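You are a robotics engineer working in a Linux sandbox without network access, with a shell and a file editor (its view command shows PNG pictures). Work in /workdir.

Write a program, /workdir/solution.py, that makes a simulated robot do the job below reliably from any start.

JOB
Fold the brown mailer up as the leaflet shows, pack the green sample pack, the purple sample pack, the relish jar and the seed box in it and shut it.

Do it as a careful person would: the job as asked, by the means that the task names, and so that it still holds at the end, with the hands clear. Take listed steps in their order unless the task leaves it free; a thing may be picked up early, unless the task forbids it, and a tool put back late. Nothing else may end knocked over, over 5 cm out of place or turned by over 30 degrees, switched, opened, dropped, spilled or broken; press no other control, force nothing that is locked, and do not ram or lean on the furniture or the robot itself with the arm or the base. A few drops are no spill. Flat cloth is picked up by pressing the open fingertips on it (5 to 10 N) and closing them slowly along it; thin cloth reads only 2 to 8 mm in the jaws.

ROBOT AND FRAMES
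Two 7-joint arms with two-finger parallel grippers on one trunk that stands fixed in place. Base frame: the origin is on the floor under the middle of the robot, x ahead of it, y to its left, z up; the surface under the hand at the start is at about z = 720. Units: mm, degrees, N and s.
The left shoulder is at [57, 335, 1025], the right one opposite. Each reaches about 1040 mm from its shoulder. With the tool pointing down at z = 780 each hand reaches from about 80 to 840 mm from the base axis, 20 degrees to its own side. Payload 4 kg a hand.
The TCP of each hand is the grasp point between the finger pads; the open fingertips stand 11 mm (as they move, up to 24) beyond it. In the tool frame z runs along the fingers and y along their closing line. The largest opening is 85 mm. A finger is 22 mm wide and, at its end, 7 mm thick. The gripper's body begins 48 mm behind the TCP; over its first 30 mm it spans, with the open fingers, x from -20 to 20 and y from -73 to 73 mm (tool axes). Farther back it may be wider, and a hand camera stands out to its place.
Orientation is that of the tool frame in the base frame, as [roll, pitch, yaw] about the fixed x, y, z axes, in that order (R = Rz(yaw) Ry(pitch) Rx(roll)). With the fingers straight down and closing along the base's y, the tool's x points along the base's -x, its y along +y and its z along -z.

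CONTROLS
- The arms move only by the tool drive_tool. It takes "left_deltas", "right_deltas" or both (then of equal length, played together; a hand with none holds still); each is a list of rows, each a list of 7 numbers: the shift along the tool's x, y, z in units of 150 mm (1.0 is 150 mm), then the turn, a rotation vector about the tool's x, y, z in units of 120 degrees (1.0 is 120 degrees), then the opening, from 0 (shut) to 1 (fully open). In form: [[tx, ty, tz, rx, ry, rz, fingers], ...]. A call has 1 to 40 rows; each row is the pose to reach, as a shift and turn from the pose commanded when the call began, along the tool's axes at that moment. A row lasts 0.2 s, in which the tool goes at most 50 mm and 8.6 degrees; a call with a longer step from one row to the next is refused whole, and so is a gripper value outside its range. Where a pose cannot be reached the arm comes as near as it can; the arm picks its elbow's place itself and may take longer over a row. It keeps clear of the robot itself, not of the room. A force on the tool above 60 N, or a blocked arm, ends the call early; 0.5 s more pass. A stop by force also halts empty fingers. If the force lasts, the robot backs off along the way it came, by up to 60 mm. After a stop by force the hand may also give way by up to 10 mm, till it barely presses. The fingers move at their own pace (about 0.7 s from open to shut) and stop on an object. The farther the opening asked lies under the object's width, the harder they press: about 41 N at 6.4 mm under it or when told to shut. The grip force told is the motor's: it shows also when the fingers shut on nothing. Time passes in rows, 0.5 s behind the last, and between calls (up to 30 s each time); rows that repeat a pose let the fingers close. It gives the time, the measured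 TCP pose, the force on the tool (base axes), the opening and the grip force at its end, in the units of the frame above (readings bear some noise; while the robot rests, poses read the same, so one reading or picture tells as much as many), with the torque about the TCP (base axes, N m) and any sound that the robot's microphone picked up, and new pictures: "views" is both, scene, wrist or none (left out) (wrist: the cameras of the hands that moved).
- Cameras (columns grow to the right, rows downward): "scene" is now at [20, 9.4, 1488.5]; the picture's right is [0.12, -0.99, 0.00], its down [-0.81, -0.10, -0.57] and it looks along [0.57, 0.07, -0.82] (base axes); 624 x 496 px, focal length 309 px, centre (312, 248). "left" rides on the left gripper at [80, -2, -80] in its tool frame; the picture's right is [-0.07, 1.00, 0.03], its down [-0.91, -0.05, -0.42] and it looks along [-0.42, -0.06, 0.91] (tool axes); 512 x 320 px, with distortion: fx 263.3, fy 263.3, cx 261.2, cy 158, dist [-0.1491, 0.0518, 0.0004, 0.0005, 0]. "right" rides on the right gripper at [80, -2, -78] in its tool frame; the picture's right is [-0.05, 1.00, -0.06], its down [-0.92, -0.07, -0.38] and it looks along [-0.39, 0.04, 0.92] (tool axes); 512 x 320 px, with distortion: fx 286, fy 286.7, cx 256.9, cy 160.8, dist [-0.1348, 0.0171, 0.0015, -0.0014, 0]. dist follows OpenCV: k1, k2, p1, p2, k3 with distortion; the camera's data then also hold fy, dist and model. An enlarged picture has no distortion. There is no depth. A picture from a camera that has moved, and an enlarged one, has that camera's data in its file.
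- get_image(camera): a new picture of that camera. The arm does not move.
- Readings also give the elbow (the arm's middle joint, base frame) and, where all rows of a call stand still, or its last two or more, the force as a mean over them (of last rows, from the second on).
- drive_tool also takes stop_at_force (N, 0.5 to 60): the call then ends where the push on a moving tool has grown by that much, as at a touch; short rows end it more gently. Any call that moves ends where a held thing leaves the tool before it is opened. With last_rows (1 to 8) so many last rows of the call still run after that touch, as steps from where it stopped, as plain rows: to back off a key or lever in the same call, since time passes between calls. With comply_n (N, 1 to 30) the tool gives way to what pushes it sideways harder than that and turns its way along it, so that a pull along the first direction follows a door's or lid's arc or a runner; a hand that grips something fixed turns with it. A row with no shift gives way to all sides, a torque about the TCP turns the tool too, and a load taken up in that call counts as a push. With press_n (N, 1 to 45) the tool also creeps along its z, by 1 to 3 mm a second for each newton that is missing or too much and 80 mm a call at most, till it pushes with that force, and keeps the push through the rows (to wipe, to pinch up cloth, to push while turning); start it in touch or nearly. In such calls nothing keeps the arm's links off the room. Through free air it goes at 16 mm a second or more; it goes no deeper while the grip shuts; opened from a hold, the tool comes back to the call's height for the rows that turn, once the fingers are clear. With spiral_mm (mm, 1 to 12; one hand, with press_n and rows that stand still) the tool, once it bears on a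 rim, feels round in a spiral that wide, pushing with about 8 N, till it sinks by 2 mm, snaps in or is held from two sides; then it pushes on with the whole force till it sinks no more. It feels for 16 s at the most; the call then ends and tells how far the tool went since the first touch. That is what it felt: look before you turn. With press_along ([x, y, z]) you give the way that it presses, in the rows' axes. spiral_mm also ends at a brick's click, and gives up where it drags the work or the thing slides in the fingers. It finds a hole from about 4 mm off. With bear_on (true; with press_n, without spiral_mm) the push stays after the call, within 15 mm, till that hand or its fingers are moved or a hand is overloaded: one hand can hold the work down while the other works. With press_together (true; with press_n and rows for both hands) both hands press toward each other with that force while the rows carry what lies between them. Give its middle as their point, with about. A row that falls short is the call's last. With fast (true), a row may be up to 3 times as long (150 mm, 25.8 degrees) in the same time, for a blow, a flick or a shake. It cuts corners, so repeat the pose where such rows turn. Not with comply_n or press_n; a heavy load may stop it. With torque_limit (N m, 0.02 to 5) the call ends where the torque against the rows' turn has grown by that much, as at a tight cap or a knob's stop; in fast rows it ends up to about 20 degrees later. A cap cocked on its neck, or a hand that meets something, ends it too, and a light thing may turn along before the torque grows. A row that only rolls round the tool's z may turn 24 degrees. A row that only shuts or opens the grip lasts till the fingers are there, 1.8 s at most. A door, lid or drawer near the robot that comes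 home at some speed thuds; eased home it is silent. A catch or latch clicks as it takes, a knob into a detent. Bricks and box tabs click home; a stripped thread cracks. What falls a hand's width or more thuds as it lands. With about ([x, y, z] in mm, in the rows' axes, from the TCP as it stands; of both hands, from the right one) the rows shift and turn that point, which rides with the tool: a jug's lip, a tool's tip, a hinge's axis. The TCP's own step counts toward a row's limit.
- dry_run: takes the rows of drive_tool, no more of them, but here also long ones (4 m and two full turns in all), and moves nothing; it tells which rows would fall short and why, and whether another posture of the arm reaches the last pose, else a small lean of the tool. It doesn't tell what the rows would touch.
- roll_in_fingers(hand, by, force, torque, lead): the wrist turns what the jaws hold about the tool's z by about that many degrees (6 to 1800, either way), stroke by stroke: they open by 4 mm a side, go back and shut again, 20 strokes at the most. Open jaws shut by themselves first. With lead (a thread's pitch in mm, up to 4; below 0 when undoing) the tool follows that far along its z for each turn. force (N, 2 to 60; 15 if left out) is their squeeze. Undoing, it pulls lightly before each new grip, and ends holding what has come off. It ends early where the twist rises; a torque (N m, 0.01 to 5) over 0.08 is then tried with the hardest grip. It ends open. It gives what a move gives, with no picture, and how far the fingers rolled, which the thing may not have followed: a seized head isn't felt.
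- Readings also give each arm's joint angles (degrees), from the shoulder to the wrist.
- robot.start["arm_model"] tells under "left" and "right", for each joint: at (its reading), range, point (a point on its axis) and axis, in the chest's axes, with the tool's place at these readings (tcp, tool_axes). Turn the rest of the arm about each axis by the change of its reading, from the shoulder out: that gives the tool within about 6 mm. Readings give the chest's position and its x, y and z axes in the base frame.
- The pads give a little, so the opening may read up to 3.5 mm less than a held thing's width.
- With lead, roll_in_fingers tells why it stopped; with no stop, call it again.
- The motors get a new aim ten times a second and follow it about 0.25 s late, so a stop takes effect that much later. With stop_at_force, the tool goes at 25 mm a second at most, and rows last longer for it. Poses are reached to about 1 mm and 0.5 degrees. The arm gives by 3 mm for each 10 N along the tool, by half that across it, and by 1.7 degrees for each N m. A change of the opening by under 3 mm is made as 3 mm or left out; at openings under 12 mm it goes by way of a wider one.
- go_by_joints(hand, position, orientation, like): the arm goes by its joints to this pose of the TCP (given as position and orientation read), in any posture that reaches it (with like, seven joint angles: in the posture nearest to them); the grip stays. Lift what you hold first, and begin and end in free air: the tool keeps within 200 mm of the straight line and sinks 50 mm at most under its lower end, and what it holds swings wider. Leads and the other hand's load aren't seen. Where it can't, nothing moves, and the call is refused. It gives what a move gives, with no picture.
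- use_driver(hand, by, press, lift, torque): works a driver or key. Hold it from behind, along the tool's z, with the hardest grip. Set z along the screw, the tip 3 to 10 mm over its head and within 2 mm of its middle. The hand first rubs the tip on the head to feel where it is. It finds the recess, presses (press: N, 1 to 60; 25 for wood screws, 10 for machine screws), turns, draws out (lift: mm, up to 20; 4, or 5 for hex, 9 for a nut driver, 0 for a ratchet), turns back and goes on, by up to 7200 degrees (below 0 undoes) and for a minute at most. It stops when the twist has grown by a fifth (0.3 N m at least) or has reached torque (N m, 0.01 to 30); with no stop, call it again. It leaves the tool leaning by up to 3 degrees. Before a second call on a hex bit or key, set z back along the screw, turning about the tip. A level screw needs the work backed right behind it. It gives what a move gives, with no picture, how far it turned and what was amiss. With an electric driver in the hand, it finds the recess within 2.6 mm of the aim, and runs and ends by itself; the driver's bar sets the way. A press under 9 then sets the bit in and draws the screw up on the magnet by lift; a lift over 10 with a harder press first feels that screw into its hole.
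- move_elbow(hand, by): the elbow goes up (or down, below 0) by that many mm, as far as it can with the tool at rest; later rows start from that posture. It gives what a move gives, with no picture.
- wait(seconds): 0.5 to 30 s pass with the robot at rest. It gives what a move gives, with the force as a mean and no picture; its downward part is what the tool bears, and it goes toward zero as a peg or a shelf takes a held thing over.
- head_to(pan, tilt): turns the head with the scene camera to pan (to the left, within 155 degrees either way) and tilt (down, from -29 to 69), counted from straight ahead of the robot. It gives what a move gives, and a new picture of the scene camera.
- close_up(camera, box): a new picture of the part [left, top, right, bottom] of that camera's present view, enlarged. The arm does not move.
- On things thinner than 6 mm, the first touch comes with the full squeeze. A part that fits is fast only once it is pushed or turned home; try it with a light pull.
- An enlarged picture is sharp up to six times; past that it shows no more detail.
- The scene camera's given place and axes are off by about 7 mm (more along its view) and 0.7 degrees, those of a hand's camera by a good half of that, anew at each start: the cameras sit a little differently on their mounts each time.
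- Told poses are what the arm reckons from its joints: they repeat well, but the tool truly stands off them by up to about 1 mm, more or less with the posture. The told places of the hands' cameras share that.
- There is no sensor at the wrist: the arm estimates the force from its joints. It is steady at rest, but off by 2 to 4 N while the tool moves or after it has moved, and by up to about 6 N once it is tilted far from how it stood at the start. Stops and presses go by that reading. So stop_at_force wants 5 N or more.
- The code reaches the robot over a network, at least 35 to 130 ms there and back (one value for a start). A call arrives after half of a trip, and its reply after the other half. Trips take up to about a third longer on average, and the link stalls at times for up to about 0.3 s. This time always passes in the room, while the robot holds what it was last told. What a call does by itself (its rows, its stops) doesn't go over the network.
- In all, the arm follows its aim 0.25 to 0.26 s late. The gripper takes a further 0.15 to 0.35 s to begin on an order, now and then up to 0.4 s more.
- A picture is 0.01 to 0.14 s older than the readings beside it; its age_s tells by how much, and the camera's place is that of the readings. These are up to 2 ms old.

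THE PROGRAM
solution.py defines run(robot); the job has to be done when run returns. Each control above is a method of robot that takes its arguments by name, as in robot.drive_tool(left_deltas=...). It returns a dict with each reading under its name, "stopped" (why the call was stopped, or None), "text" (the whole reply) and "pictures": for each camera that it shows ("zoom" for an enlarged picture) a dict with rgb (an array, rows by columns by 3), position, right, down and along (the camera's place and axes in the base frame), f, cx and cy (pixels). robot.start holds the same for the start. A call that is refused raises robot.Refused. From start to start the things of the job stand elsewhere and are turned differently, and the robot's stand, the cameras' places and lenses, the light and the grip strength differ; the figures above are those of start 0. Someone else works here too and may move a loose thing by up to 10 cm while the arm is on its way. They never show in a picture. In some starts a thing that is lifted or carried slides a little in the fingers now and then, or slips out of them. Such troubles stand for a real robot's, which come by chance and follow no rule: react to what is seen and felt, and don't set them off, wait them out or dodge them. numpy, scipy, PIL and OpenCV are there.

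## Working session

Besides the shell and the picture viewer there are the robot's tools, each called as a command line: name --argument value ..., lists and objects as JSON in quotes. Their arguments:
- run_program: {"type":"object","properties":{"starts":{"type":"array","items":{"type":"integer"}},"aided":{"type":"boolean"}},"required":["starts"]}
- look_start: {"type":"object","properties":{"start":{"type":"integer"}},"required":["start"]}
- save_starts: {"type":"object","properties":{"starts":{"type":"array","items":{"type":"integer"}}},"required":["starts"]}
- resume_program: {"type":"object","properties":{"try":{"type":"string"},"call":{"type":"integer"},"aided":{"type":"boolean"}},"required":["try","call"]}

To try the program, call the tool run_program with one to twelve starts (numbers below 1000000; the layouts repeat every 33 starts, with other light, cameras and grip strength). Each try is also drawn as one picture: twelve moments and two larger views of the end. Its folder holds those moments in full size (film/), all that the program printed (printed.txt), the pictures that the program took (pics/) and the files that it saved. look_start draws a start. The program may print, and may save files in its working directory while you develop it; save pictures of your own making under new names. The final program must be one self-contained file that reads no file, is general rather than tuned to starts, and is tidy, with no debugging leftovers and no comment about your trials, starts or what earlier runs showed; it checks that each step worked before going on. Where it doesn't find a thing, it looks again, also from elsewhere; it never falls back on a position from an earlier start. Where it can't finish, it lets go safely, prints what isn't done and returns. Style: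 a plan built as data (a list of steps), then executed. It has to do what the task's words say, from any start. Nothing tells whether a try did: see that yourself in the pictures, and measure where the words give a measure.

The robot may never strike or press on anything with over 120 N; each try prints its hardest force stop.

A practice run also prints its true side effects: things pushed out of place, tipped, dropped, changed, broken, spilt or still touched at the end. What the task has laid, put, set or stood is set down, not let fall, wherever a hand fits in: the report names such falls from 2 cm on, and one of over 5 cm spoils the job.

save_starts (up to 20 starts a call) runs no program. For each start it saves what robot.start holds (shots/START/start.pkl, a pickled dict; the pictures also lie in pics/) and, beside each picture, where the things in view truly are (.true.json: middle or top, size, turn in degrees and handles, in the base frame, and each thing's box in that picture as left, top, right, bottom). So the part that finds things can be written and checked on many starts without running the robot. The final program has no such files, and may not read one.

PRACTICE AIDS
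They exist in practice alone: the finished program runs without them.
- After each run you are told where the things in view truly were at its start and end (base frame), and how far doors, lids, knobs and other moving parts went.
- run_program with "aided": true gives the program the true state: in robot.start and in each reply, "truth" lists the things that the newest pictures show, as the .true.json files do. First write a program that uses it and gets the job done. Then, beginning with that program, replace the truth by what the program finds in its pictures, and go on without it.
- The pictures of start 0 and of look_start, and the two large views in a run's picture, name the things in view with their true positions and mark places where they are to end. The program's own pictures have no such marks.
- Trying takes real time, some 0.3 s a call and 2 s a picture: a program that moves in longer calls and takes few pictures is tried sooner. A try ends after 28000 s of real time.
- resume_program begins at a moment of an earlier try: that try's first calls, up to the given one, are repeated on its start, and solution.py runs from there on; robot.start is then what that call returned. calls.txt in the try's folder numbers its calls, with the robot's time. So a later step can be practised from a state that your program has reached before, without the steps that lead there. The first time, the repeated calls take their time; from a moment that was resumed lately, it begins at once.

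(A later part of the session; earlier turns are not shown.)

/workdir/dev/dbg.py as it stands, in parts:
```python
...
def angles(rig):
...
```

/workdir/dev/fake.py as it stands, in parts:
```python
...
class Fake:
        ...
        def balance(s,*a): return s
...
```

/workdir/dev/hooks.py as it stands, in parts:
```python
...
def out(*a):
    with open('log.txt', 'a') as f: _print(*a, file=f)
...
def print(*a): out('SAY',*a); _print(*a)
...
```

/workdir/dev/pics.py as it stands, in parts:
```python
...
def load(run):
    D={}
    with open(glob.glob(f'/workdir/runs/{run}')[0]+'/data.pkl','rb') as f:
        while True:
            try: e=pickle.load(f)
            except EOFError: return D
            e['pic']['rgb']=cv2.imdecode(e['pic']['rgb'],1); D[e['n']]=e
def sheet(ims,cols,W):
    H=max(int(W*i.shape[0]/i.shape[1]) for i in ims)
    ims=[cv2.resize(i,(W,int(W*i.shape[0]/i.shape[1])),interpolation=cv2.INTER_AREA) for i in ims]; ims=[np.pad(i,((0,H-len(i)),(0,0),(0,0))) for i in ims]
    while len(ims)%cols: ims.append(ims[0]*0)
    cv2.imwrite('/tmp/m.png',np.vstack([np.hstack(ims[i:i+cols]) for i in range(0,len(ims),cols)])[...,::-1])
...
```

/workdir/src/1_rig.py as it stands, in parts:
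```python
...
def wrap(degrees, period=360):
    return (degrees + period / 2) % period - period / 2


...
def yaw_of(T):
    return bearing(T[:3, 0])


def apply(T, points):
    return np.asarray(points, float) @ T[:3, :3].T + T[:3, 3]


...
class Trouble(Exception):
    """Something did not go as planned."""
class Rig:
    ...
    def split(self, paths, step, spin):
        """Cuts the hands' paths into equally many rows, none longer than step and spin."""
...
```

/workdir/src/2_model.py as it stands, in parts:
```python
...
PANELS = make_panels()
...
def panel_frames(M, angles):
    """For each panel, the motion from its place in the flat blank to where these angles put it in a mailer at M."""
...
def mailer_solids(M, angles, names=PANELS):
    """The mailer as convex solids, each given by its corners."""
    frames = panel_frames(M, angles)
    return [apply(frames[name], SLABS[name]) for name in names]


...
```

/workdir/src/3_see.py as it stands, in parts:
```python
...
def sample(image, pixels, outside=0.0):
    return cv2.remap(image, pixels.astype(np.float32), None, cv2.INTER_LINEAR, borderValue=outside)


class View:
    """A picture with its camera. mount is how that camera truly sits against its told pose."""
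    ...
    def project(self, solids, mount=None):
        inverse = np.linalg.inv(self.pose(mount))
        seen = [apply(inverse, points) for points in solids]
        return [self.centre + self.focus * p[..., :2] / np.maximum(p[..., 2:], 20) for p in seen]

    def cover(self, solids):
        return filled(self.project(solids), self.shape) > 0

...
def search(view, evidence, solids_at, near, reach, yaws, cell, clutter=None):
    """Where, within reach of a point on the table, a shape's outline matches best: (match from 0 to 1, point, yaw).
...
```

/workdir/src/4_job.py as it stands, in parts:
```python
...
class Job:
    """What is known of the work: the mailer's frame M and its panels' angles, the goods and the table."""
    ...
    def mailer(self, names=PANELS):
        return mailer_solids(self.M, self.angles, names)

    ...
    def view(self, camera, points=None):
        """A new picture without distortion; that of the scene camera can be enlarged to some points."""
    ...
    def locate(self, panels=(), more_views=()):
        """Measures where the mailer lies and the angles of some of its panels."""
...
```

```bash
cd /workdir && for s in 20 68 3; do awk '/^STEP 12 /,/^STEP 14 /' runs/040_start$s/log.txt | grep -E 'fold_ears|LOC' | grep -E 'E=' | sed -E 's/ +#[0-9]+ \[[0-9]+\] fold_ears://; s/o0.0\/[0-9]+//' | cut -c1-110 | head -14; echo; done; ls dev old* 2>/dev/null | tr '\n' ' '
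```

```text
1001 l[-60. 39. 26.] F[1 -4 3]  M=506,-18,713y-90t0 LbE=159 bW=75 LlidWg=1
1002 l[-190.4 -0.3 69.7] F[1 -2 1]  LbE=82
1001 l[-61. -36.9 26.2] F[0 0 -1]  M=507,-19,713y-90t0 LfE=172
1002 l[-190.3 -0.1 70.2] F[2 -3 1]  LfE=89
 LOC [-0.3 -0.9  0. ] edge0.96 LbE=82(82) LfE=89(89) bW=75(75) fW=90(90)
1000 r[118.3 104.9 26.8] F[9 0 0]  M=511,-15,713y-87t0 RbE=-16 RlidWg=5 bW=80
1001 r[60.2 39. 26.1] F[1 -1 1]  M=507,-18,713y-90t0 RbE=156 bW=78 RlidWg=1
1002 r[190.4 0.2 70.2] F[1 0 0]  RbE=80
1001 r[61.1 -36.8 26.6] F[1 0 0]  RfE=172
1002 r[189.9 0.1 70.2] F[0 -2 0]  M=508,-19,713y-90t0 fW=89 RfE=89
 LOC [ 0.  -0.8  0.1] edge0.95 RbE=81(80) RfE=90(89) bW=77(77) fW=90(90)

1001 l[-60.1 38.8 26. ] F[0 1 2]  LbE=161 bW=76 LlidWg=1
1002 l[-191.1 0.3 70.3] F[1 0 1]  LbE=86
1001 l[-61. -37.7 25.6] F[0 1 0]  LfE=171
1002 l[-189.6 0.1 70. ] F[-1 0 0]  M=485,-49,722y-90t0 LfE=87
 LOC [1.1 0.2 0.3] edge0.89 LbE=96(86) LfE=87(87) bW=76(76) fW=89(90)
1000 r[119. 104.8 26.8] F[9 -1 1]  M=492,-47,722y-86t0 RbE=-17 RlidWg=2 bW=84
1001 r[60.1 39.5 26.7] F[1 -2 0]  M=489,-50,722y-89t0 RbE=155 bW=78 RlidWg=1
1002 r[189.8 -0.1 70.6] F[-2 -3 0]  RbE=80
1001 r[62.9 -35.8 25.7] F[1 3 -1]  M=488,-50,722y-89t0 RfE=172
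1002 r[191. -0.2 69.7] F[-1 -2 0]  M=488,-51,722y-89t0 RfE=90
 LOC [ 1.4  0.5 -0.4] edge0.86 RbE=81(80) RfE=90(90) bW=78(78) fW=63(90)

1001 l[-59.8 39.9 26.3] F[-2 -2 0]  M=507,-71,719y-90t0 LbE=160 bW=75 LlidWg=1
1002 l[-189.5 0.2 70.7] F[0 1 0]  LbE=82
1001 l[-60. -37.2 26.6] F[-1 1 -1]  LfE=170
1002 l[-190.4 -0.5 70.2] F[0 1 -1]  LfE=88
 LOC [ 1.   0.6 -0.1] edge0.95 LbE=83(82) LfE=88(88) bW=74(75) fW=90(90)
1000 r[117.3 104.7 27. ] F[9 4 0]  M=513,-67,719y-87t0 RbE=-18 RlidWg=3 bW=83
1001 r[60.3 39.3 26. ] F[1 0 0]  M=510,-70,719y-89t0 RbE=156 bW=77 RlidWg=1
1002 r[190.3 -0.3 70.9] F[2 2 0]  RbE=81
1001 r[62. -36.6 26.2] F[4 4 0]  RfE=172
1002 r[189.7 -0.1 70.1] F[2 0 0]  M=510,-70,719y-90t0 RfE=89
 LOC [ 1.4  0.5 -0.1] edge0.95 RbE=81(80) RfE=88(89) bW=76(77) fW=94(90)

dev: col.py core.py dbg.py e1.py e2.py e3.py e4.py e5.py e6.py ed.py ev.py ev3.py fake.py fold.py hooks.py lid.py model.py mont.py mosaic.png mosaic.py off.py off2.py pics.py res.py see.py smoke.py sum.py survey.py survey_x.py tiles.pkl tops.py x.py 
```

```bash
cd /workdir && grep -n -A22 'def steer' dev/fold.py | cut -c1-170 | head -50; for s in 039_start9 039_start20; do awk '/^STEP 6 /,/^STEP 7 /' runs/$s/log.txt | grep -E 'M=' | cut -c1-150 | head -7; done
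```

```text
92:def steer(job, goal):
93-    rig = job.rig
94-    for _ in range(5):
95-        job.locate()
96-        M = job.M
97-        wanted = wrap(yaw_of(goal) - yaw_of(M))
98-        start, end = apply(M, MIDDLE), apply(goal, MIDDLE)
99-        if abs(wanted) < 5 and np.linalg.norm(end - start) < 14:
100-            return
101-        options = []
102-        for pair in POCKETS:
103-            right, left = sorted(apply(M, [(*p, 0) for p in pair]), key=lambda p: p[1])
104-            slant = math.degrees(math.atan2(right[0] - left[0], left[1] - right[1]))
105-            swing = np.clip(slant + wanted, -62, 62) - slant
106-            lean = max(reaching("left", left)[1], reaching("right", right)[1])
107-            options.append((abs(wanted - swing) + 10 * max(0, abs(slant) - 62) + 10 * max(0, lean - 30) + lean / 10,
108-                            swing, {"left": left, "right": right}))
109-        _, swing, tips = min(options, key=lambda o: o[0])
110-        track = {h: [p + (end - start) * t for t in np.linspace(0, 1, 6)]
111-                    + [end + turn(Z, a) @ (p - start) for a in np.linspace(0, swing, int(abs(swing) / 6) + 2)[1:]] for h, p in tips.items()}
112-        rig.travel({h: [standing(h, t[0] + z * Z) for z in (90, 12)] for h, t in track.items()}, jaws={h: 0 for h in HANDS})
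113-        rig.drive({h: [standing(h, t[0] + 5 * Z)] + [standing(h, p) for p in [t[0]] + t + [t[-1]]] for h, t in track.items()}, step=22)
114-        job.log('steered')
  #64 [130] steer:860 l[229.4 9.8 2.9] F[-3 1 6] o0.0/13 r[63. 373.6 3.4] F[3 1 5] o0.0/14 M=492,-9,714y-111t0
  #65 [131] steer:862 l[-161.8 -73.6 90.6] F[0 0 0] o0.0/18 r[103. 227.3 90.8] F[-2 -2 3] o0.0/19 M=491,-9,714y-111t0
  #74 [146] steer:860 l[-128.4 -112.5 0.4] F[0 0 0] o0.0/18 r[12.4 261.6 3.6] F[2 -3 5] o0.0/13 M=496,-13,714y-94t0
  #76 [142] steer:860 l[274.3 63.7 2.1] F[1 -3 6] o0.0/21 r[-116.3 -23.6 0.2] F[0 2 0] o0.0/28 M=573,-17,713y167t0
  #86 [160] steer:860 l[171.1 -124.3 0.7] F[-1 0 -1] o0.0/21 r[-179.7 68.9 2.8] F[3 3 5] o0.0/25 M=606,60,713y-157t0 sam[850,146,728]y86t0
  #96 [176] steer:860 l[127. -143.8 0.7] F[-1 1 0] o0.0/22 r[-44.1 217.6 2.7] F[3 2 5] o0.0/24 M=530,50,713y-129t0
  #106 [191] steer:860 l[-11.5 -133.3 2.3] F[-3 2 4] o0.0/24 r[7.4 265.6 2.8] F[3 -1 5] o0.0/24 M=496,8,713y-109t0
  #107 [193] steer:862 l[-161.4 -73.3 90.6] F[0 0 -1] o0.0/21 r[102.5 227.2 91.3] F[2 -1 2] o0.0/27 M=495,8,713y-109t0
  #116 [206] steer:860 l[-105.9 -102.3 2.2] F[-2 2 4] o0.0/24 r[46.7 266.8 2.8] F[3 -1 5] o0.0/24 M=491,-17,713y-99t0
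  #123 [218] steer:860 l[-148.4 -83.1 0.5] F[0 0 -1] o0.0/21 r[65.9 254.7 2.8] F[2 -1 5] o0.0/24 M=494,-23,713y-95t0
```

```bash
cd /workdir && sed -n 72,91p dev/fold.py | cut -c1-170; grep -h -E 'steer' runs/03[3-8]*/log.txt | cut -c1-170 | head -12
```

```text
    def hold_pose(self, hand, force, shift=(0, 0)):
        point, lean, roll = self.held[hand]
        return self.at(hand, (*np.add(point, shift), 3 - force * 0.52), lean, roll, push=-Z)

    def unhold(self, hand, height=80):
        point, lean, roll = self.held.pop(hand)
        self.rig.drive({hand: [self.at(hand, (*point, z), lean, roll) for z in (0, 12, 40, height)]})


POCKETS = [((161.5, -73), (-102.5, 227)), ((-161.5, -73), (102.5, 227)),
           ((161.5, -73), (-161.5, 73)), ((-161.5, -73), (161.5, 73))]


def standing(hand, tip):
    along, _ = reaching(hand, tip)
    axes = tool_axes(along, (0, SIDE[hand], 0))
    return frame(tip + Z * (11 * abs(axes[2, 0]) + 6.5 * abs(axes[2, 1])) - along * tip_reach(0), axes)


[26] steered: l tip[-154.5  -88.7    0.2] err[-0.7 -0.7  0.2] F[-2.5 -0.7  0. ] o0.0/35N | r tip[ -7.4 283.3   0.3] err[ 0.8 -1.   0.3] F[ 2.8 -0.9  4.1] o0.0/34N | M499,
[21] steered: l tip[-152.7  -88.6    0.6] err[ 1.  -0.7  0.6] F[-1.9  1.4  0.5] o0.0/20N | r tip[ -8.8 284.1  -0.3] err[-0.6 -0.2 -0.3] F[-1.3 -0.   1. ] o0.0/18N | M499,
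[20] steered: l tip[-153.3  -87.7    0.4] err[0.4 0.1 0.4] F[ 1.1 -0.1  1.2] o0.0/22N | r tip[ -8.6 283.3   0.2] err[-0.4 -1.   0.2] F[ 2.8 -1.2 -0.5] o0.0/34N | M498,0,7
[21] steered: l tip[-153.6  -87.5    0.4] err[0.1 0.3 0.4] F[-1.5  0.9  1. ] o0.0/21N | r tip[ -7.7 284.1   2.9] err[ 0.5 -0.2  2.9] F[ 3.2 -2.8  5.8] o0.0/17N | M477,-17
[27] steered: l tip[-158.9  -91.9    0.2] err[0.3 0.5 0.2] F[-0.4  1.3 -1.6] o0.0/22N | r tip[ 11.3 268.2   0.2] err[-0.5 -0.5  0.2] F[ 0.3 -2.8  0.5] o0.0/21N | M499,0,7
  #62 [99] steer:850 l[-161.8 -73.5 11.8] F[0 -1 1] o0.0/27 r[102.2 227.2 12.4] F[-1 -2 1] o0.0/28 
  #63 [102] steer:851 l[-100.8 -89.3 0.2] F[0 1 1] o0.0/27 r[46.3 281.8 0.2] F[-2 -1 1] o0.0/28 M=476,-49,722y-92t0
  #64 [103] steer:853 l[-162.1 -73.3 91.4] F[1 0 -1] o0.0/27 r[102.8 226.7 90.8] F[-1 1 2] o0.0/27 
```

```bash
cd /workdir && awk '/^STEP 21 /,0' runs/040_start3/log.txt | grep -v -E 'go_home|pic[0-9]+ $' | sed -E 's/ +/ /g' | cut -c1-190 | head -70
```

```text
STEP 21 #376 [757] pack the seed box
 SEE seed s [ 749. -370.] y90 w37.5 m0.77 err[-1. -0.] y-0 w-1.5
 PICK seed right 0 0 0 True
 #378 [761] pick:1257 r[284.9 238.9 92. ] F[1 1 1] o85.0/0 
 SEE seed r [ 751.5 -370. ] y90 w37.9 m0.70 err[1.5 0. ] y-0 w-1.1
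 #380 [762] pick:1263 r[285. 241.6 54.1] F[2 0 1] o76.7/0 
 #381 [764] pick:1264 r[285.7 241.7 14.3] F[2 1 2] o76.7/0 
 #382 [766] pick:1267 r[285.7 241.8 10. ] F[2 0 2] o60.5/9 see[752,-370,726]y90t0
 #383 [772] set_down:1303 r[-0.7 -37.8 77.9] F[3 1 0] o60.5/9 see[488,-68,794]y179t0
 #384 [777] set_down:1307 r[0. -37.5 12.8] F[3 0 4] o60.5/9 see[488,-69,729]y179t0
 #385 [778] set_down:1312 r[0. -37.6 13.2] F[3 0 2] o67.0/0 
 #386 [780] set_down:1314 r[-0.4 -37.9 163.2] F[2 -1 0] o67.0/0 
 LOC [ 1.4 0.5 -0.3] edge1.00
 SEE seed s [482.5 -61.6] y-1 w48.9 m0.64 err[-5.5 7.4] y-0 w9.9
 SEE seed s [482.6 -61.4] y-1 w48.9 m0.65 err[-5.4 7.6] y-0 w9.9
 PICK seed left 180 0 0 True
 #392 [787] pick:1257 l[-6.9 -44. 89.7] F[0 -1 -1] o85.3/0 
 SEE seed l [481.9 -63.5] y-1 w46.9 m0.64 err[-6.1 5.5] y0 w7.9
 #394 [789] pick:1263 l[-5.1 -44.5 54.6] F[-1 -1 0] o80.3/0 
 #395 [791] pick:1264 l[-4.8 -44.7 14.2] F[0 -1 1] o80.3/0 M=514,-70,719y-91t0 fW=89 sam[533,-13,736]y91t0 rel[544,-70,739]y62t0 see[487,-69,729]y179t0
 #396 [792] pick:1267 l[-4.6 -44.7 11.1] F[0 -1 1] o70.6/0 
 #397 [794] pick:1267 l[-4.6 -44.7 10.2] F[0 -2 1] o67.3/0 see[487,-68,729]y179t0
 #398 [795] pick:1267 l[-4.5 -44.7 9.4] F[0 -2 1] o64.4/0 see[487,-66,729]y179t0
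SAY Trying to pack the seed box: the fingers found no seed box
 #399 [796] let_go:1446 l[-4.8 -44.7 11.1] F[0 -2 0] o70.6/0 see[487,-65,729]y179t0
 #400 [798] let_go:1447 l[-5.6 -44.7 81.6] F[0 -1 1] o70.6/0 M=513,-70,719y-91t0 sam[528,-127,736]y-92t0 rel[543,-70,739]y62t0
 #401 [800] let_go:1448 l[-4.8 -44.8 240. ] F[0 0 -1] o70.6/0 
 LOC [1.8 0.7 0. ] edge1.00
 SEE seed s [480.9 -71.3] y-1 w49.2 m0.65 err[-6.1 -6.3] y-0 w10.2
 SEE seed s [480.9 -71. ] y-1 w49.2 m0.64 err[-6.1 -6. ] y-0 w10.2
 PICK seed left 180 0 0 True
 #407 [807] pick:1257 l[2.9 -43.9 90.2] F[0 1 0] o85.3/0 
 SEE seed l [480.5 -72.8] y-2 w47.5 m0.63 err[-6.5 -7.8] y-1 w8.5
 #409 [808] pick:1263 l[3.8 -44.4 54.8] F[0 -1 0] o81.4/0 
 #410 [811] pick:1264 l[3.5 -44.2 14. ] F[0 0 0] o81.4/0 sam[532,-13,736]y90t0 sam[527,-127,736]y-92t0 see[486,-65,729]y178t0
 #411 [812] pick:1267 l[3.6 -44.3 10.8] F[0 0 0] o71.3/0 M=512,-70,719y-91t0
 #412 [813] pick:1267 l[3.6 -44.2 9.9] F[0 0 0] o68.4/0 
 #413 [814] pick:1267 l[3.6 -44.2 9. ] F[0 0 0] o65.2/0 see[487,-71,729]y179t0
SAY Trying to pack the seed box: the fingers found no seed box
 #414 [816] let_go:1446 l[3.6 -44.2 10.8] F[0 0 0] o71.3/0 
 #415 [817] let_go:1447 l[3.9 -44.2 81.4] F[0 0 0] o71.3/0 see[486,-71,729]y179t0
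 #416 [819] let_go:1448 l[3.4 -44. 240.3] F[1 -1 -1] o71.3/0 
 LOC [ 1.6 0.7 -0.5] edge1.00
 SEE seed s [480.2 -63. ] y-1 w49.8 m0.65 err[-5.8 8. ] y0 w10.8
 SEE seed s [480.2 -63. ] y-1 w49.8 m0.64 err[-5.8 8. ] y0 w10.8
 PICK seed left 180 0 0 True
 #422 [826] pick:1257 l[-4.9 -44.1 89.2] F[0 0 0] o85.3/0 
 SEE seed l [479.8 -63.6] y-1 w48.0 m0.64 err[-6.2 7.4] y0 w9.0
 #424 [828] pick:1263 l[-4.5 -43.5 54.4] F[0 -1 -1] o81.4/0 
 #425 [830] pick:1264 l[-4.9 -43.8 13.7] F[0 1 0] o81.4/0 sam[531,-13,736]y90t0 rel[542,-70,739]y62t0
 #426 [831] pick:1267 l[-5. -44.2 10.5] F[0 0 0] o72.4/0 M=511,-70,719y-91t0 see[486,-70,729]y179t0
 #427 [832] pick:1267 l[-4.7 -44.1 10.8] F[0 0 0] o69.1/0 see[486,-68,729]y179t0
 #428 [834] pick:1267 l[-4.7 -44.2 10. ] F[0 0 0] o66.2/0 see[486,-67,729]y179t0
SAY Trying to pack the seed box: the fingers found no seed box
 #429 [835] let_go:1446 l[-4.7 -44.2 11.8] F[0 0 0] o72.4/0 
 #430 [836] let_go:1447 l[-5.1 -43.7 82.4] F[-1 0 -1] o72.4/0 sam[526,-127,736]y-92t0
 #431 [838] let_go:1448 l[-4.9 -44.5 239.1] F[-1 -1 -1] o72.4/0 
 LOC [ 1.6 0.8 -0.1] edge1.00
 SEE seed s [479.1 -69.7] y-1 w50.0 m0.66 err[-6.9 -2.7] y-0 w11.0
 SEE seed s [479.4 -63.1] y-1 w50.4 m0.65 err[-6.6 3.9] y-0 w11.4
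 PICK seed left 180 0 0 True
 #437 [845] pick:1257 l[-5.8 -43.5 89.7] F[0 1 -1] o85.3/0 
 SEE seed l [478.6 -72.8] y-1 w48.2 m0.65 err[-7.4 -5.8] y-0 w9.2
 #439 [847] pick:1263 l[4.1 -44.1 54.4] F[-1 0 -2] o82.4/0 
 #440 [849] pick:1264 l[3.6 -43.4 14.3] F[0 0 0] o82.4/0 rel[541,-70,739]y62t0 see[485,-67,729]y179t0
 #441 [850] pick:1267 l[3.7 -43.6 10.8] F[0 -1 0] o72.4/0 sam[530,-13,736]y90t0
 #442 [852] pick:1267 l[3.6 -43.6 9.8] F[0 -1 0] o69.1/0 see[485,-68,729]y179t0
 #443 [853] pick:1267 l[3.6 -43.6 9. ] F[0 -1 0] o66.2/0 see[485,-70,729]y179t0
SAY Trying to pack the seed box: the fingers found no seed box
 #444 [854] let_go:1446 l[4.5 -43.5 10.7] F[0 -1 0] o72.4/0 
```

```bash
cd /workdir && ls runs/040_start3 runs/040_start3/film | tr '\n' ' '; cat dev/pics.py | head -30
```

```text
runs/040_start3: calls.txt data.pkl film film.png log.txt pics printed.txt solution.py states.pkl  runs/040_start3/film: 00_0s.png 01_36s.png 02_84s.png 03_119s.png 04_161s.png 05_230s.png 06_369s.png 07_506s.png 08_624s.png 09_733s.png 10_906s.png 11_1038s.png """python3 dev/pics.py RUN cols width n1 n2 ... -> /tmp/m.png"""
import sys,pickle,cv2,numpy as np,glob
def load(run):
    D={}
    with open(glob.glob(f'/workdir/runs/{run}')[0]+'/data.pkl','rb') as f:
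        while True:
            try: e=pickle.load(f)
            except EOFError: return D
            e['pic']['rgb']=cv2.imdecode(e['pic']['rgb'],1); D[e['n']]=e
def sheet(ims,cols,W):
    H=max(int(W*i.shape[0]/i.shape[1]) for i in ims)
    ims=[cv2.resize(i,(W,int(W*i.shape[0]/i.shape[1])),interpolation=cv2.INTER_AREA) for i in ims]; ims=[np.pad(i,((0,H-len(i)),(0,0),(0,0))) for i in ims]
    while len(ims)%cols: ims.append(ims[0]*0)
    cv2.imwrite('/tmp/m.png',np.vstack([np.hstack(ims[i:i+cols]) for i in range(0,len(ims),cols)])[...,::-1])
if __name__=='__main__':
    D=load(sys.argv[1]); sheet([D[int(n)]['pic']['rgb'] for n in sys.argv[4:]],int(sys.argv[2]),int(sys.argv[3]))
```

```bash
cd /workdir && awk '/^STEP 21 /,/^STEP 22/' runs/040_start3/log.txt | grep -o 'pic[0-9]*' | head -6 | tr '\n' ' '; awk '/^STEP 21 /,/^STEP 22/' runs/040_start20/log.txt | grep -o 'pic[0-9]*' | head -6 | tr '\n' ' '; awk '/^STEP 24 /,0' runs/040_start3/log.txt | grep -v -E 'go_home|pic[0-9]+ $' | sed -E 's/ +/ /g' | cut -c1-200 | head -16
```

```text
pic51 pic pic pic52 pic pic pic62 pic pic pic63 pic pic STEP 24 #478 [931] tuck the flap in and shut the lid
 #479 [935] front_wall_held:876 l[-42.1 -60.9 29.7] F[-1 2 -2] o25.9/0 
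 #480 [936] front_wall_held:877 l[-42.7 -56.8 29.6] F[-2 1 -2] o2.9/19 M=514,-71,719y-92t0 sam[535,-14,736]y89t0 sam[528,-128,736]y-93t0 rel[545,-72,739]y60t0 see[489,-72,729]y178t0
 #481 [937] front_wall_held:880 l[-42.5 -56.8 29.6] F[-5 -2 14] o2.9/19 sam[535,-15,736]y89t0 sam[528,-129,736]y-93t0 rel[544,-72,739]y60t0
 #482 [941] fold_tuck:1127 r[24.6 42.6 219.4] F[3 2 1] o0.0/19 
 #483 [944] fold_tuck:1128 r[24.6 8.7 162.4] F[1 0 6] o0.0/20 tuck=102 lid=3
 #484 [946] fold_tuck:1129 r[24.5 30.3 225.8] F[1 2 2] o0.0/20 tuck=52 lid=1
 #485 [949] shut_lid:1152 r[9.5 54.5 219. ] F[1 4 2] o40.0/0 
 #486 [953] shut_lid:1153 r[9.4 38.4 162.9] F[0 1 5] o43.2/1 tuck=85 lid=3
 #487 [954] front_wall_held:882 l[-42.3 -56.6 29.5] F[-1 1 -2] o2.9/19 
 #488 [955] front_wall_held:883 l[-42.5 -56.9 29.5] F[-1 0 -2] o25.6/0 M=516,-71,719y-94t0 lid=4 LlidWg=97 sam[539,-15,736]y87t0 sam[529,-129,736]y-95t0 rel[547,-73,739]y59t0 see[491,-71,729]y177t0
 #489 [957] front_wall_held:884 l[-41.9 -106.7 129.8] F[0 1 -1] o25.9/0 bW=90
 #490 [961] shut_lid:1154 l[-173.1 112.5 107. ] F[2 2 -2] o0.0/19 tuck=84 stopped in row 16 (left hand): the arm was blocked (upper arm on something outside); the c
SAY Trying to tuck the flap in and shut the lid: stopped in row 16 (left hand): the arm was blocked (upper arm on something outside); the commanded pose is now the measured one
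 #491 [962] let_go:1447 l[-189.2 124.6 127.4] F[2 3 0] o0.0/19 tuck=83 lid=3 left hand out of reach, approached as far as the arm can: row 3 (row 3: joint 4, 6 at its end (1 is at the shoulder); short
 #492 [963] let_go:1446 r[9.1 39.9 164.4] F[0 0 3] o49.7/0 tuck=79 lid=5
```

```bash
cd /workdir && awk '/^STEP 21 /,/^STEP 22/' runs/040_start3/log.txt | grep -oE '[a-z_]+:[0-9]+ pic[0-9]+' | head -6 | tr '\n' ' '; awk '/^STEP 21 /,/^STEP 22/' runs/040_start20/log.txt | grep -oE '[a-z_]+:[0-9]+ pic[0-9]+' | head -6 | tr '\n' ' '; awk '/^STEP 24 /,0' runs/040_start3/log.txt | grep -oE '[a-z_]+:[0-9]+ pic[0-9]+|lJ[^ ]*' | head -6 | tr '\n' ' '
python3 - <<'E'
import sys; sys.path.insert(0,'dev')
from pics import *
D=load('040_start3'); E=load('040_start20')
f=cv2.imread('runs/040_start3/film/11_1038s.png')[...,::-1]
print(f.shape, D[54]['pic']['rgb'].shape)
def c(im): h,w=im.shape[:2]; return im[h//5:h*3//4,w//5:w*4//5]
sheet([c(D[54]['pic']['rgb']),D[56]['pic']['rgb'],c(E[65]['pic']['rgb']),f],2,480)
E
```

```text
lookouts:721 pic51 pick:1258 pic52 locate:698 pic53 lookouts:721 pic54 lookouts:721 pic55 pick:1258 pic56 lookouts:721 pic62 pick:1258 pic63 locate:698 pic64 lookouts:721 pic65 lookouts:721 pic66 pick:1258 pic67 lJ[-62,20,-84,92,20,85,86] lid_shut:1398 pic73 locate:698 pic74 lJ[-61,16,-78,92,16,84,91] lid_shut:1398 pic75 locate:698 pic76 (400, 640, 3) (496, 624, 3)
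```

View /tmp/m.png

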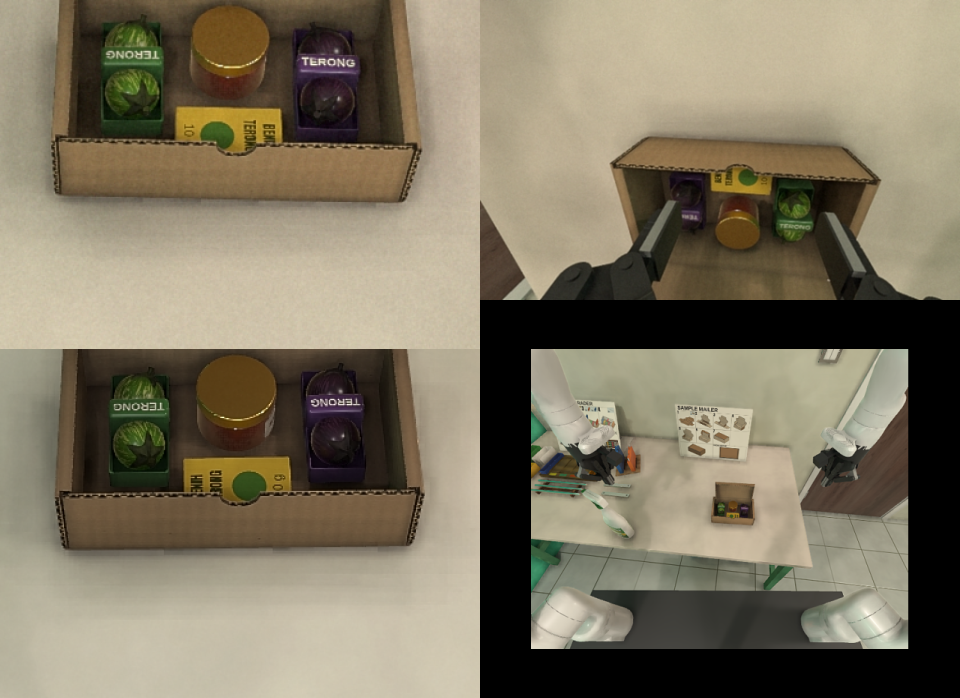

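```bash
cd /workdir && cat b.sh dev/ed.py; cat > dev/ev4.py <<'E'
"""re-runs Job.locate on the logged pictures: python3 dev/ev4.py RUNGLOB [tol]  (uses src directly)"""
import sys,glob,types,re,pickle,os
sys.path.insert(0,'/workdir/dev')
import numpy as np
from pics import load
from multiprocessing import Pool
S=types.ModuleType('S'); exec(''.join(open(f).read() for f in sorted(glob.glob('/workdir/src/*.py'))),S.__dict__)
AB={'left':'L','right':'R','back':'b','front':'f','wall':'W','ear':'E','outer':'o','inner':'i','top':'t','lid':'lid','wing':'Wg','tuck':'tuck','flap':'','base':'B'}
ab=lambda n:''.join(AB[w] for w in n.split()); FULL={ab(n):n for n in S.PANELS}
def cases(run):
    D=load(run); out=[]; last=None
    for l in open(f'/workdir/runs/{run}/log.txt'):
        m=re.search(r'locate:\d+ pic(\d+)',l)
        if m: last=int(m[1])
        if l.startswith(' LOC') and D[last]['tr']:
            e=D[last]; out.append((run,e,[FULL[a] for a in re.findall(r' (\w+)=',l)],D[last-1] if D[last-1]['by']=='lid_shut' else None))
    return out
def mk(e):
    j=S.Job.__new__(S.Job); j.M,j.angles,j.locked=e['M'],dict(e['angles']),e['locked']
    j.view=lambda *a:S.View(e['pic'],'scene',e['mounts']['scene'])
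    def seek(): raise S.Trouble('lost')
    j.seek_mailer=seek; return j
def one(c):
    run,e,panels,side=c; j=mk(e); S.cv2.setNumThreads(1)
    try: j.locate(panels,[S.View(side['pic'],'right',side['mounts']['right'])] if side and e['tr']['lid']>60 else [])
    except S.Trouble: return run,e['n'],None,[]
    m=e['tr']['M']; err=np.r_[j.M[:2,3]-m['centre'][:2],S.wrap(S.yaw_of(j.M)-m['yaw'])]
    return run,e['n'],err,[(ab(n),j.angles[n],e['tr'].get(ab(n),0)) for n in panels]
if __name__=='__main__':
    tol=float(sys.argv[2]) if len(sys.argv)>2 else 6
    C=[c for d in sorted(glob.glob('/workdir/runs/'+sys.argv[1])) for c in cases(d.split('/')[-1])]
    R=Pool(os.cpu_count()).map(one,C,1); E={}
    for run,n,err,A in R:
        for k,a,t in A: E.setdefault(k.lstrip('LR'),[]).append(a-t)
        if err is None or abs(err).max()>3 or any(abs(a-t)>tol for _,a,t in A): print(run,n,err if err is None else err.round(1),*[f'{k}={a:.0f}({t:.0f})' for k,a,t in A if abs(a-t)>tol])
    print(len(R),*[f'{k}:{np.sqrt(np.mean(np.square(v))):.1f}' for k,v in E.items()])
E
nproc; time python3 dev/ev4.py '040_*'
```

```text
#!/bin/bash
# ./b.sh [extra files]: development build;  ./b.sh final: the program alone
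cd /workdir
if [ "$1" = final ]; then cat src/[1-7]_*.py > solution.py; else cat src/[1-7]_*.py dev/hooks.py "$@" > solution.py; fi
python3 -m py_compile solution.py
import glob
def sub(old,new,n=1):
    hits=[f for f in sorted(glob.glob('/workdir/src/[1-7]_*.py'))+['/workdir/dev/hooks.py'] if old in open(f).read()]
    assert len(hits)==1,(hits,old); s=open(hits[0]).read(); assert s.count(old)==n,(s.count(old),old)
    open(hits[0],'w').write(s.replace(old,new))
2
040_start20 37 [ 0.4 -0.4  0.4] tuck=28(34)
040_start20 42 [-0.3 -1.1  0.5] LoW=53(38) LiW=5(32)
040_start3 37 [ 1.2 -0.2  0.2] RWt=0(70) RiW=31(109)
040_start3 72 [ 1.3  0.5 -0.1] RlidWg=107(100)
040_start3 74 [1.5 0.5 0.1] tuck=40(52)
040_start3 76 [ 1.3  0.8 -0.1] lid=10(2)
040_start3 78 [ 1.3 -0.2 -0.1] lid=11(1)
040_start68 31 [ 1.1 -0.6  0. ] fW=63(93) LfE=-28(-36) RfE=-28(-36)
040_start68 37 [1.1 0.2 0.3] LbE=96(86)
040_start68 38 [ 1.4  0.5 -0.4] fW=63(90)
040_start68 39 [ 0.   0.2 -0.3] LiW=20(31)
040_start68 40 [ 0.7 -0.3 -0.5] RiW=20(31)
76 fW:12.7 fE:3.3 tuck:6.1 bW:0.4 bE:3.0 oW:4.4 iW:25.5 lidWg:4.8 lid:7.1 Wt:31.1
real	0m8.689s
user	0m15.586s
sys	0m0.395s
```

```bash
cd /workdir && cat > dev/ov.py <<'E'
"""overlay truth (green) and estimate (red): python3 dev/ov.py W RUN:n ..."""
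from ev4 import *
from pics import sheet
import cv2
ims=[]
for a in sys.argv[2:]:
    run,n=a.split(':'); c=[c for c in cases(run) if c[1]['n']==int(n)][0]; e=c[1]; j=mk(e); v=j.view().balance(j.mailer())
    try: j.locate(c[2])
    except S.Trouble: pass
    im=np.ascontiguousarray(e['pic']['rgb']); ev=np.ascontiguousarray(np.dstack([v.card*100+127]*2+[np.maximum(v.card*100+127,v.cut*255)]).astype('u1'))
    for ang,col in ((j.angles,(255,0,0)),({**j.angles,**{k:e['tr'].get(ab(k),0) for k in c[2]}},(0,255,0))):
        for p in v.project(S.mailer_solids(j.M,ang,c[2] or S.PANELS)): cv2.polylines(ev,[cv2.convexHull(p.astype('i4'))],True,col,1)
    P=np.vstack(v.project(j.mailer())); x0,y0=(P.min(0)-15).clip(0).astype(int); x1,y1=(P.max(0)+40).astype(int)
    ims+=[im[y0:y1,x0:x1],ev[y0:y1,x0:x1]]
sheet(ims,2,int(sys.argv[1]))
E
python3 dev/ov.py 440 040_start68:38 040_start20:42 040_start3:76
```

```text
(no output)
```

View /tmp/m.png

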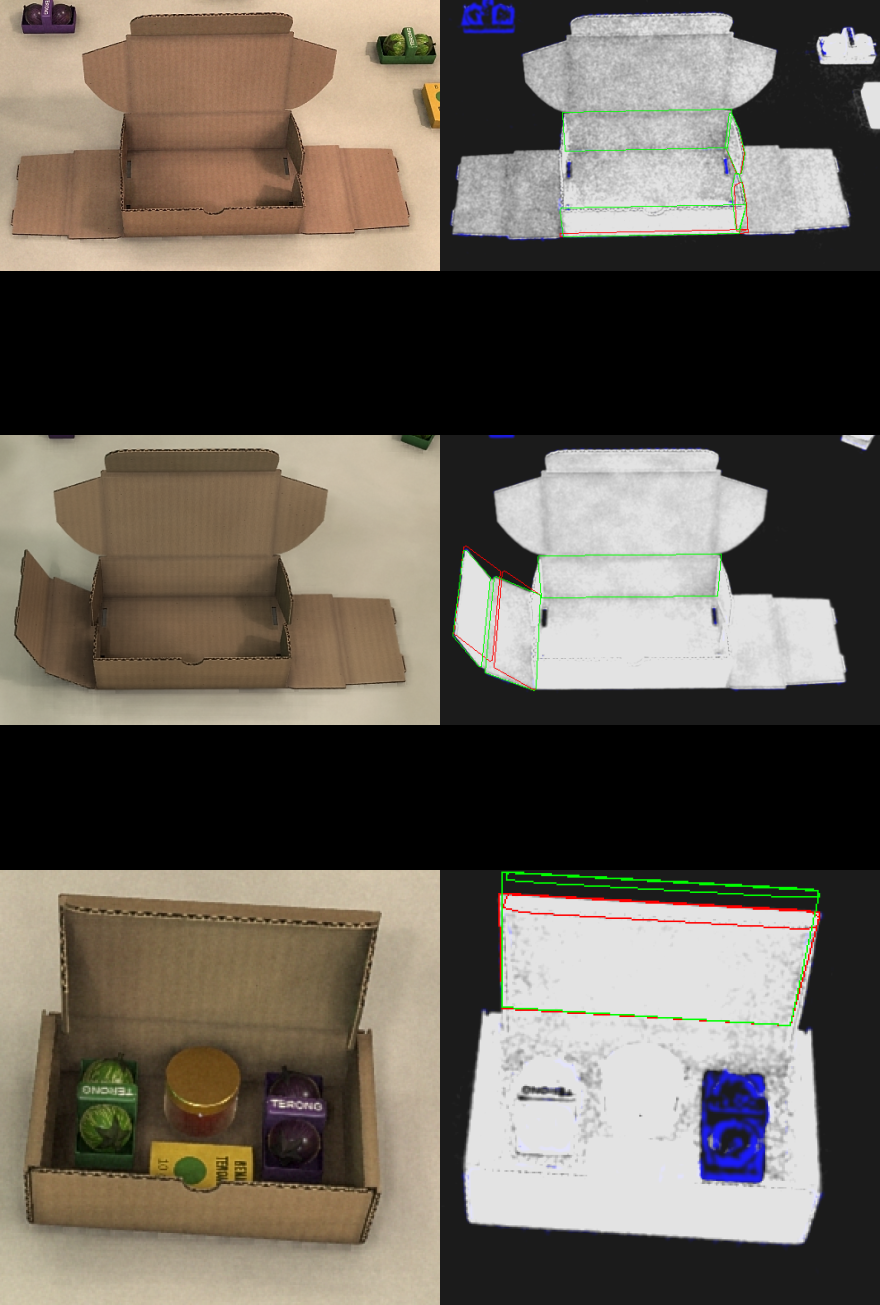

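```bash
cd /workdir/dev && cat > /tmp/t.py <<'E'
import sys; sys.path.insert(0,'/workdir/dev')
from ev4 import *
import math
for run,n in (('040_start68',38),('040_start68',31),('040_start20',41)):
    c=[c for c in cases(run) if c[1]['n']==n][0]; j=mk(c[1]); v=j.view().balance(j.mailer()); M0=j.M; j.locate(c[2]); name='front wall'
    print((M0-j.M)[:2,3].round(1), S.yaw_of(M0)-S.yaw_of(j.M))
    corners=[(*k,1.5) for k in S.PANELS[name].cut]; cut=np.linspace(*corners,193)
    print(*[f"{a}:{v.card[v.cover(S.mailer_solids(j.M,{**j.angles,name:a}))].sum()%10000:.0f}+{12*S.sample(v.cut,v.project([S.apply(S.panel_frames(j.M,{**j.angles,name:a})[name],cut[None])])[0]).sum():.0f}" for a in range(57,103,3)])
E
python3 /tmp/t.py
```

```text
[-1.3 -0.3] -0.2787973963128678
57:4185+57 60:5017+435 63:5640+1343 66:5645+338 69:5651+219 72:5651+179 75:5651+182 78:5658+222 81:5664+252 84:5664+397 87:5674+755 90:5679+1296 93:5685+1232 96:5692+855 99:5697+285 102:5702+201
[-3.7  0.5] -0.7821137069825568
57:2751+80 60:3824+279 63:4761+1515 66:4949+470 69:5111+204 72:5233+252 75:5297+236 78:5359+223 81:5368+218 84:5342+285 87:5301+411 90:5270+843 93:5224+1309 96:5193+759 99:5161+398 102:5116+176
[-0.3 -0.1] -0.08387380777887188
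57:3989+18 60:4774+780 63:5168+1137 66:5168+220 69:5172+202 72:5187+154 75:5187+166 78:5189+175 81:5207+180 84:5207+282 87:5208+577 90:5208+1370 93:5208+1288 96:5208+747 99:5208+217 102:5208+173
```

```bash
cd /workdir && for r in "3 16 17" "3 17 18" "20 16 17" "20 17 18"; do set -- $r; awk "/^STEP $2 /,/^STEP $3/" runs/040_start$1/log.txt | grep -E 'roll_side:10(6[7-9]|7)' | sed -E 's/ +/ /g; s/#[0-9]+ \[[0-9]+\] roll_side:10//; s/stopped in.*/STOP/' | cut -c1-120 | head -9; echo; done
```

```text
 67 l[-98.6 -6.8 29.6] F[0 0 -1] o17.6/0 LiW=109 fW=87 STOP
 67 l[-93.7 -8.8 29.1] F[-1 -1 1] o17.6/0 LiW=108
 68 l[-94.4 -8.7 31.1] F[-1 0 0] o10.4/6 M=513,-70,719y-90t0 LiW=109
 71 l[-95.5 -8.1 21.4] F[-3 1 -4] o9.7/4 M=513,-69,723y-90t2 LWt=71 fW=89
 72 l[-93.9 -8.8 24.1] F[0 -1 -2] o29.9/0 M=513,-69,719y-90t0 LWt=75 LiW=104 fW=88
 73 l[-94.8 -15.5 78.2] F[0 0 0] o29.9/0 fW=87
 76 l[-94.4 -8.8 71.1] F[-1 -1 -1] o0.0/18 LWt=76
 79 l[-94.9 -8.3 68.7] F[-1 1 -1] o0.0/18 LWt=93 LiW=87 heard: click, click

 67 r[95.5 -8. 29.9] F[0 -3 -1] o17.6/0 M=514,-72,719y-91t0 RWt=70 RiW=106
 68 r[96.2 -7.8 31.6] F[3 -2 -1] o11.2/7 M=514,-71,719y-91t0 RiW=107
 71 r[97.5 -7.4 21.6] F[4 1 -4] o10.4/6 M=513,-73,722y-91t1 RiW=110 RWt=69
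 72 r[95.7 -7.9 24.3] F[0 1 -1] o29.5/0 M=514,-72,719y-91t0
 73 r[95.5 -15.4 78.2] F[-2 0 2] o29.5/0 RiW=109
 76 r[95.5 -8. 72. ] F[0 -1 1] o0.0/20 
 79 r[95.4 -7.7 69.5] F[-1 0 0] o0.0/20 RWt=70
 67 r[96.8 -7.8 29.7] F[2 0 1] o17.3/0 RWt=70 RiW=107 STOP
 67 r[95. -7.1 30.7] F[2 0 0] o17.3/0 

 67 l[-94.2 -9. 30.6] F[1 -1 -1] o18.2/0 
 68 l[-95.4 -8.7 31.1] F[-1 -1 0] o9.6/5 M=507,-19,714y-89t0 LWt=81 fW=88
 71 l[-96.6 -8.3 21.5] F[-1 0 -5] o9.6/5 M=507,-18,717y-89t1 LiW=98 LWt=83
 72 l[-96.7 -8.4 21.1] F[1 0 -1] o30.0/0 M=507,-19,715y-89t1 LiW=97 fW=89
 73 l[-95.7 -16.1 78.2] F[1 -1 -1] o30.0/0 
 76 l[-95.3 -8.8 71.4] F[1 -1 -1] o0.0/26 
 79 l[-95.6 -8.5 69.6] F[0 0 -1] o0.0/26 M=507,-19,713y-89t0 LWt=93 fW=87 LiW=86

 67 r[95.1 -7.9 30.5] F[2 -1 -1] o17.5/0 
 68 r[96.2 -8. 31.3] F[3 -1 -1] o9.6/6 RWt=81 RiW=100
 71 r[96.3 -7.9 20.8] F[3 0 -7] o9.6/5 M=508,-21,716y-90t2 RiW=98 RWt=83 fW=91
 72 r[96.4 -7.9 19.9] F[1 -2 1] o30.0/0 M=508,-21,714y-90t1 RiW=97
 73 r[94.9 -15. 78.5] F[1 -3 1] o30.0/0 fW=90
 76 r[95.2 -7.8 72. ] F[1 -2 1] o0.0/26 
 79 r[94.7 -8. 70. ] F[1 -1 1] o0.0/26 M=508,-21,713y-90t0 RWt=93 RiW=86
```

```bash
cd /workdir && awk "/^STEP 17 /,/^STEP 18/" runs/040_start3/log.txt | grep -E '=|heard' | sed -E 's/ +/ /g; s/\[[0-9]+\] [a-z_]+://; s/stopped in.*/STOP/' | cut -c1-130 | sed -n '4,45p'; cat dev/res.py
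```

```text
 #267 1054 r[198.9 -7.3 80.4] F[2 3 1] o0.0/20 M=514,-72,719y-91t1
 #268 1055 r[103.4 -7.4 67.9] F[3 2 2] o0.0/20 M=514,-72,719y-91t0 fW=90 RoW=89 RlidWg=0 RbE=90
 #269 1056 r[91.4 -6.5 60.7] F[8 -4 20] o0.0/19 RWt=98 RoW=91 RfE=98 RbE=97
 #271 1058 r[169.5 -7.8 84.3] F[3 3 0] o0.0/20 RWt=55 RoW=51
 #273 1029 r[115.7 48.3 124.4] F[5 9 3] o0.0/20 M=512,-73,721y-92t3 RlidWg=4 fW=91 RWt=56 RbE=86
 #274 1030 r[194.6 85.5 121.9] F[3 2 -1] o0.0/19 M=513,-73,720y-92t1 RlidWg=1 bW=90
 #275 1061 r[150.4 -7.5 90. ] F[2 2 1] o55.4/0 RWt=55 RoW=50
 #276 1062 r[77.8 -7.2 49.1] F[4 2 0] o55.1/1 M=513,-73,719y-91t0 RWt=59 RiW=32 RoW=90 RfE=90 RbE=90 fW=90
 #277 1064 r[84.1 -6.9 29.5] F[2 2 0] o37.4/2 M=513,-72,719y-91t0 RWt=91 RiW=49 STOP
 #278 1064 r[89.8 -7.4 26.5] F[1 2 4] o38.2/2 RiW=52 RWt=99
 #279 1066 r[94.1 -7.5 27.4] F[1 2 1] o31.7/7 RWt=96 RiW=63
 #280 1066 r[97.4 -7.5 29.1] F[1 2 0] o25.9/6 M=513,-73,719y-91t0 RWt=79 RiW=88
 #281 1066 r[100. -8.1 30. ] F[1 2 0] o19.4/3 RWt=69 RiW=107
 #282 1067 r[95.5 -8. 29.9] F[0 -3 -1] o17.6/0 M=514,-72,719y-91t0 RWt=70 RiW=106
 #283 1068 r[96.2 -7.8 31.6] F[3 -2 -1] o11.2/7 M=514,-71,719y-91t0 RiW=107
 #284 1071 r[97.5 -7.4 21.6] F[4 1 -4] o10.4/6 M=513,-73,722y-91t1 RiW=110 RWt=69
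 #285 1072 r[95.7 -7.9 24.3] F[0 1 -1] o29.5/0 M=514,-72,719y-91t0
 #286 1073 r[95.5 -15.4 78.2] F[-2 0 2] o29.5/0 RiW=109
 #288 1079 r[95.4 -7.7 69.5] F[-1 0 0] o0.0/20 RWt=70
 #290 882 l[-41.1 -56.2 26.1] F[2 1 0] o2.9/19 M=514,-71,719y-91t0
 #292 884 l[-42.1 -105.9 130.5] F[1 0 0] o25.9/0 lid=0 tuck=32
 LOC [ 1.2 -0.2 0.2] edge1.00 RoW=92(90) RWt=0(70) RiW=31(109)
 #298 877 l[-41.9 -56.9 25.4] F[0 1 -2] o2.9/19 M=515,-71,719y-91t0
 #299 880 l[-41.6 -56.4 25.4] F[-3 -2 12] o3.2/19 M=515,-72,719y-91t0
 #301 1029 r[113.7 45.5 123.1] F[3 6 2] o0.0/20 M=515,-73,721y-91t2 RlidWg=8 fW=91 RiW=108
 #302 1030 r[194.6 84.6 121.8] F[2 2 1] o0.0/19 M=515,-73,720y-91t1 RlidWg=1 bW=91 lid=1
 #305 1056 r[95.3 -5.8 62.8] F[15 1 23] o0.0/13 M=515,-73,719y-91t0 RWt=69 RiW=109 fW=90 RoW=91 RfE=91 RbE=91
 #306 1057 RiW=108
 #307 1058 r[169.3 -7.8 84.7] F[1 0 1] o0.0/20 RWt=70 RoW=90
 #309 1029 r[112.3 45.7 123.1] F[2 7 1] o0.0/20 M=515,-73,721y-91t2 RlidWg=7 fW=91 RWt=71 RbE=90 RiW=107
 #310 1030 r[195.3 84.8 121.8] F[0 3 2] o0.0/20 M=515,-73,720y-91t1 RlidWg=1
 #311 1061 r[151.2 -8.3 88.7] F[2 3 0] o55.1/0 RWt=70
 #312 1062 r[77.3 -7.8 49.2] F[4 1 2] o55.1/0 M=516,-73,720y-91t1 RfE=90 fW=90
 #313 1064 r[90. -7.6 25.6] F[3 1 2] o37.4/1 M=516,-73,719y-91t0 RWt=69
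 #314 1066 r[94.2 -8.1 27.5] F[3 -1 1] o31.3/1 RWt=70
 #316 1066 r[99.7 -7.7 29.4] F[2 0 2] o19.1/3 RWt=69 RiW=108
 #317 1067 r[96.8 -7.8 29.7] F[2 0 1] o17.3/0 RWt=70 RiW=107 STOP
 #319 1068 r[95.4 -7.2 31.7] F[4 1 -1] o10.4/11 M=516,-72,719y-91t0 RiW=108
 #320 1071 r[96.9 -6.8 22.6] F[4 1 -1] o9.7/8 M=515,-73,721y-91t1 RiW=109 RWt=71
 #321 1072 r[94.7 -7.9 24.7] F[1 -1 1] o29.9/0 M=516,-73,719y-91t0 RWt=75 RiW=104
 #323 1076 r[94. -7.8 72.1] F[1 -1 1] o0.0/19 RWt=76 RiW=103
 #324 1079 r[94.6 -7.6 70.5] F[1 0 -1] o0.0/19 RWt=93 RiW=86 heard: click, click
"""python3 dev/res.py RUN STEP [LAST]: development build that begins at that step; prints the call to resume from"""
import sys,pickle,zlib,base64,os
run,step=sys.argv[1],int(sys.argv[2]); last=sys.argv[3] if len(sys.argv)>3 else '98'
with open(f'/workdir/runs/{run}/states.pkl','rb') as f:
    while True:
        e=pickle.load(f)
        if e[0]==step: break
blob=base64.b85encode(zlib.compress(pickle.dumps(e)))
open('/tmp/res.py','w').write(f'''
def run(robot):
    e=pickle.loads(__import__('zlib').decompress(__import__('base64').b85decode({blob!r})))
    class R:
        start={{**robot.wait(seconds=0.5),'pictures':{{c:{{'rgb':np.zeros(s)}} for c,s in dict(scene=(496,624,3),left=(320,512,3),right=(320,512,3)).items()}}}}
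        def __getattr__(s,k): return getattr(robot,k)
    job=Job(R()); _J.append(job); _n[1]=e[1]+1; job.__dict__.update(e[2]); job.things={{n:Thing(*t) for n,t in e[3].items()}}
    job.map=TableMap.__new__(TableMap); job.map.grid=table_grid((620,0,job.table),(440,640),5.0); job.map.room=e[4]['room'].astype(float); job.map.clutter=e[4]['clutter'].astype(float)
    job.rig.aim=dict(HOME); job.whole_scene=job.view('scene')
    first=[s.what for s in PLAN].index(e[5]) if len(e)>5 else e[0]
    for step in PLAN[first:{last}+1]:
        if not carry_out(job,step): let_go(job); print('STOPPED at',step.what); return
''')
os.system('cd /workdir; ./b.sh /tmp/res.py '+' '.join(sys.argv[4:])); print('resume',run,'call',e[1])
```

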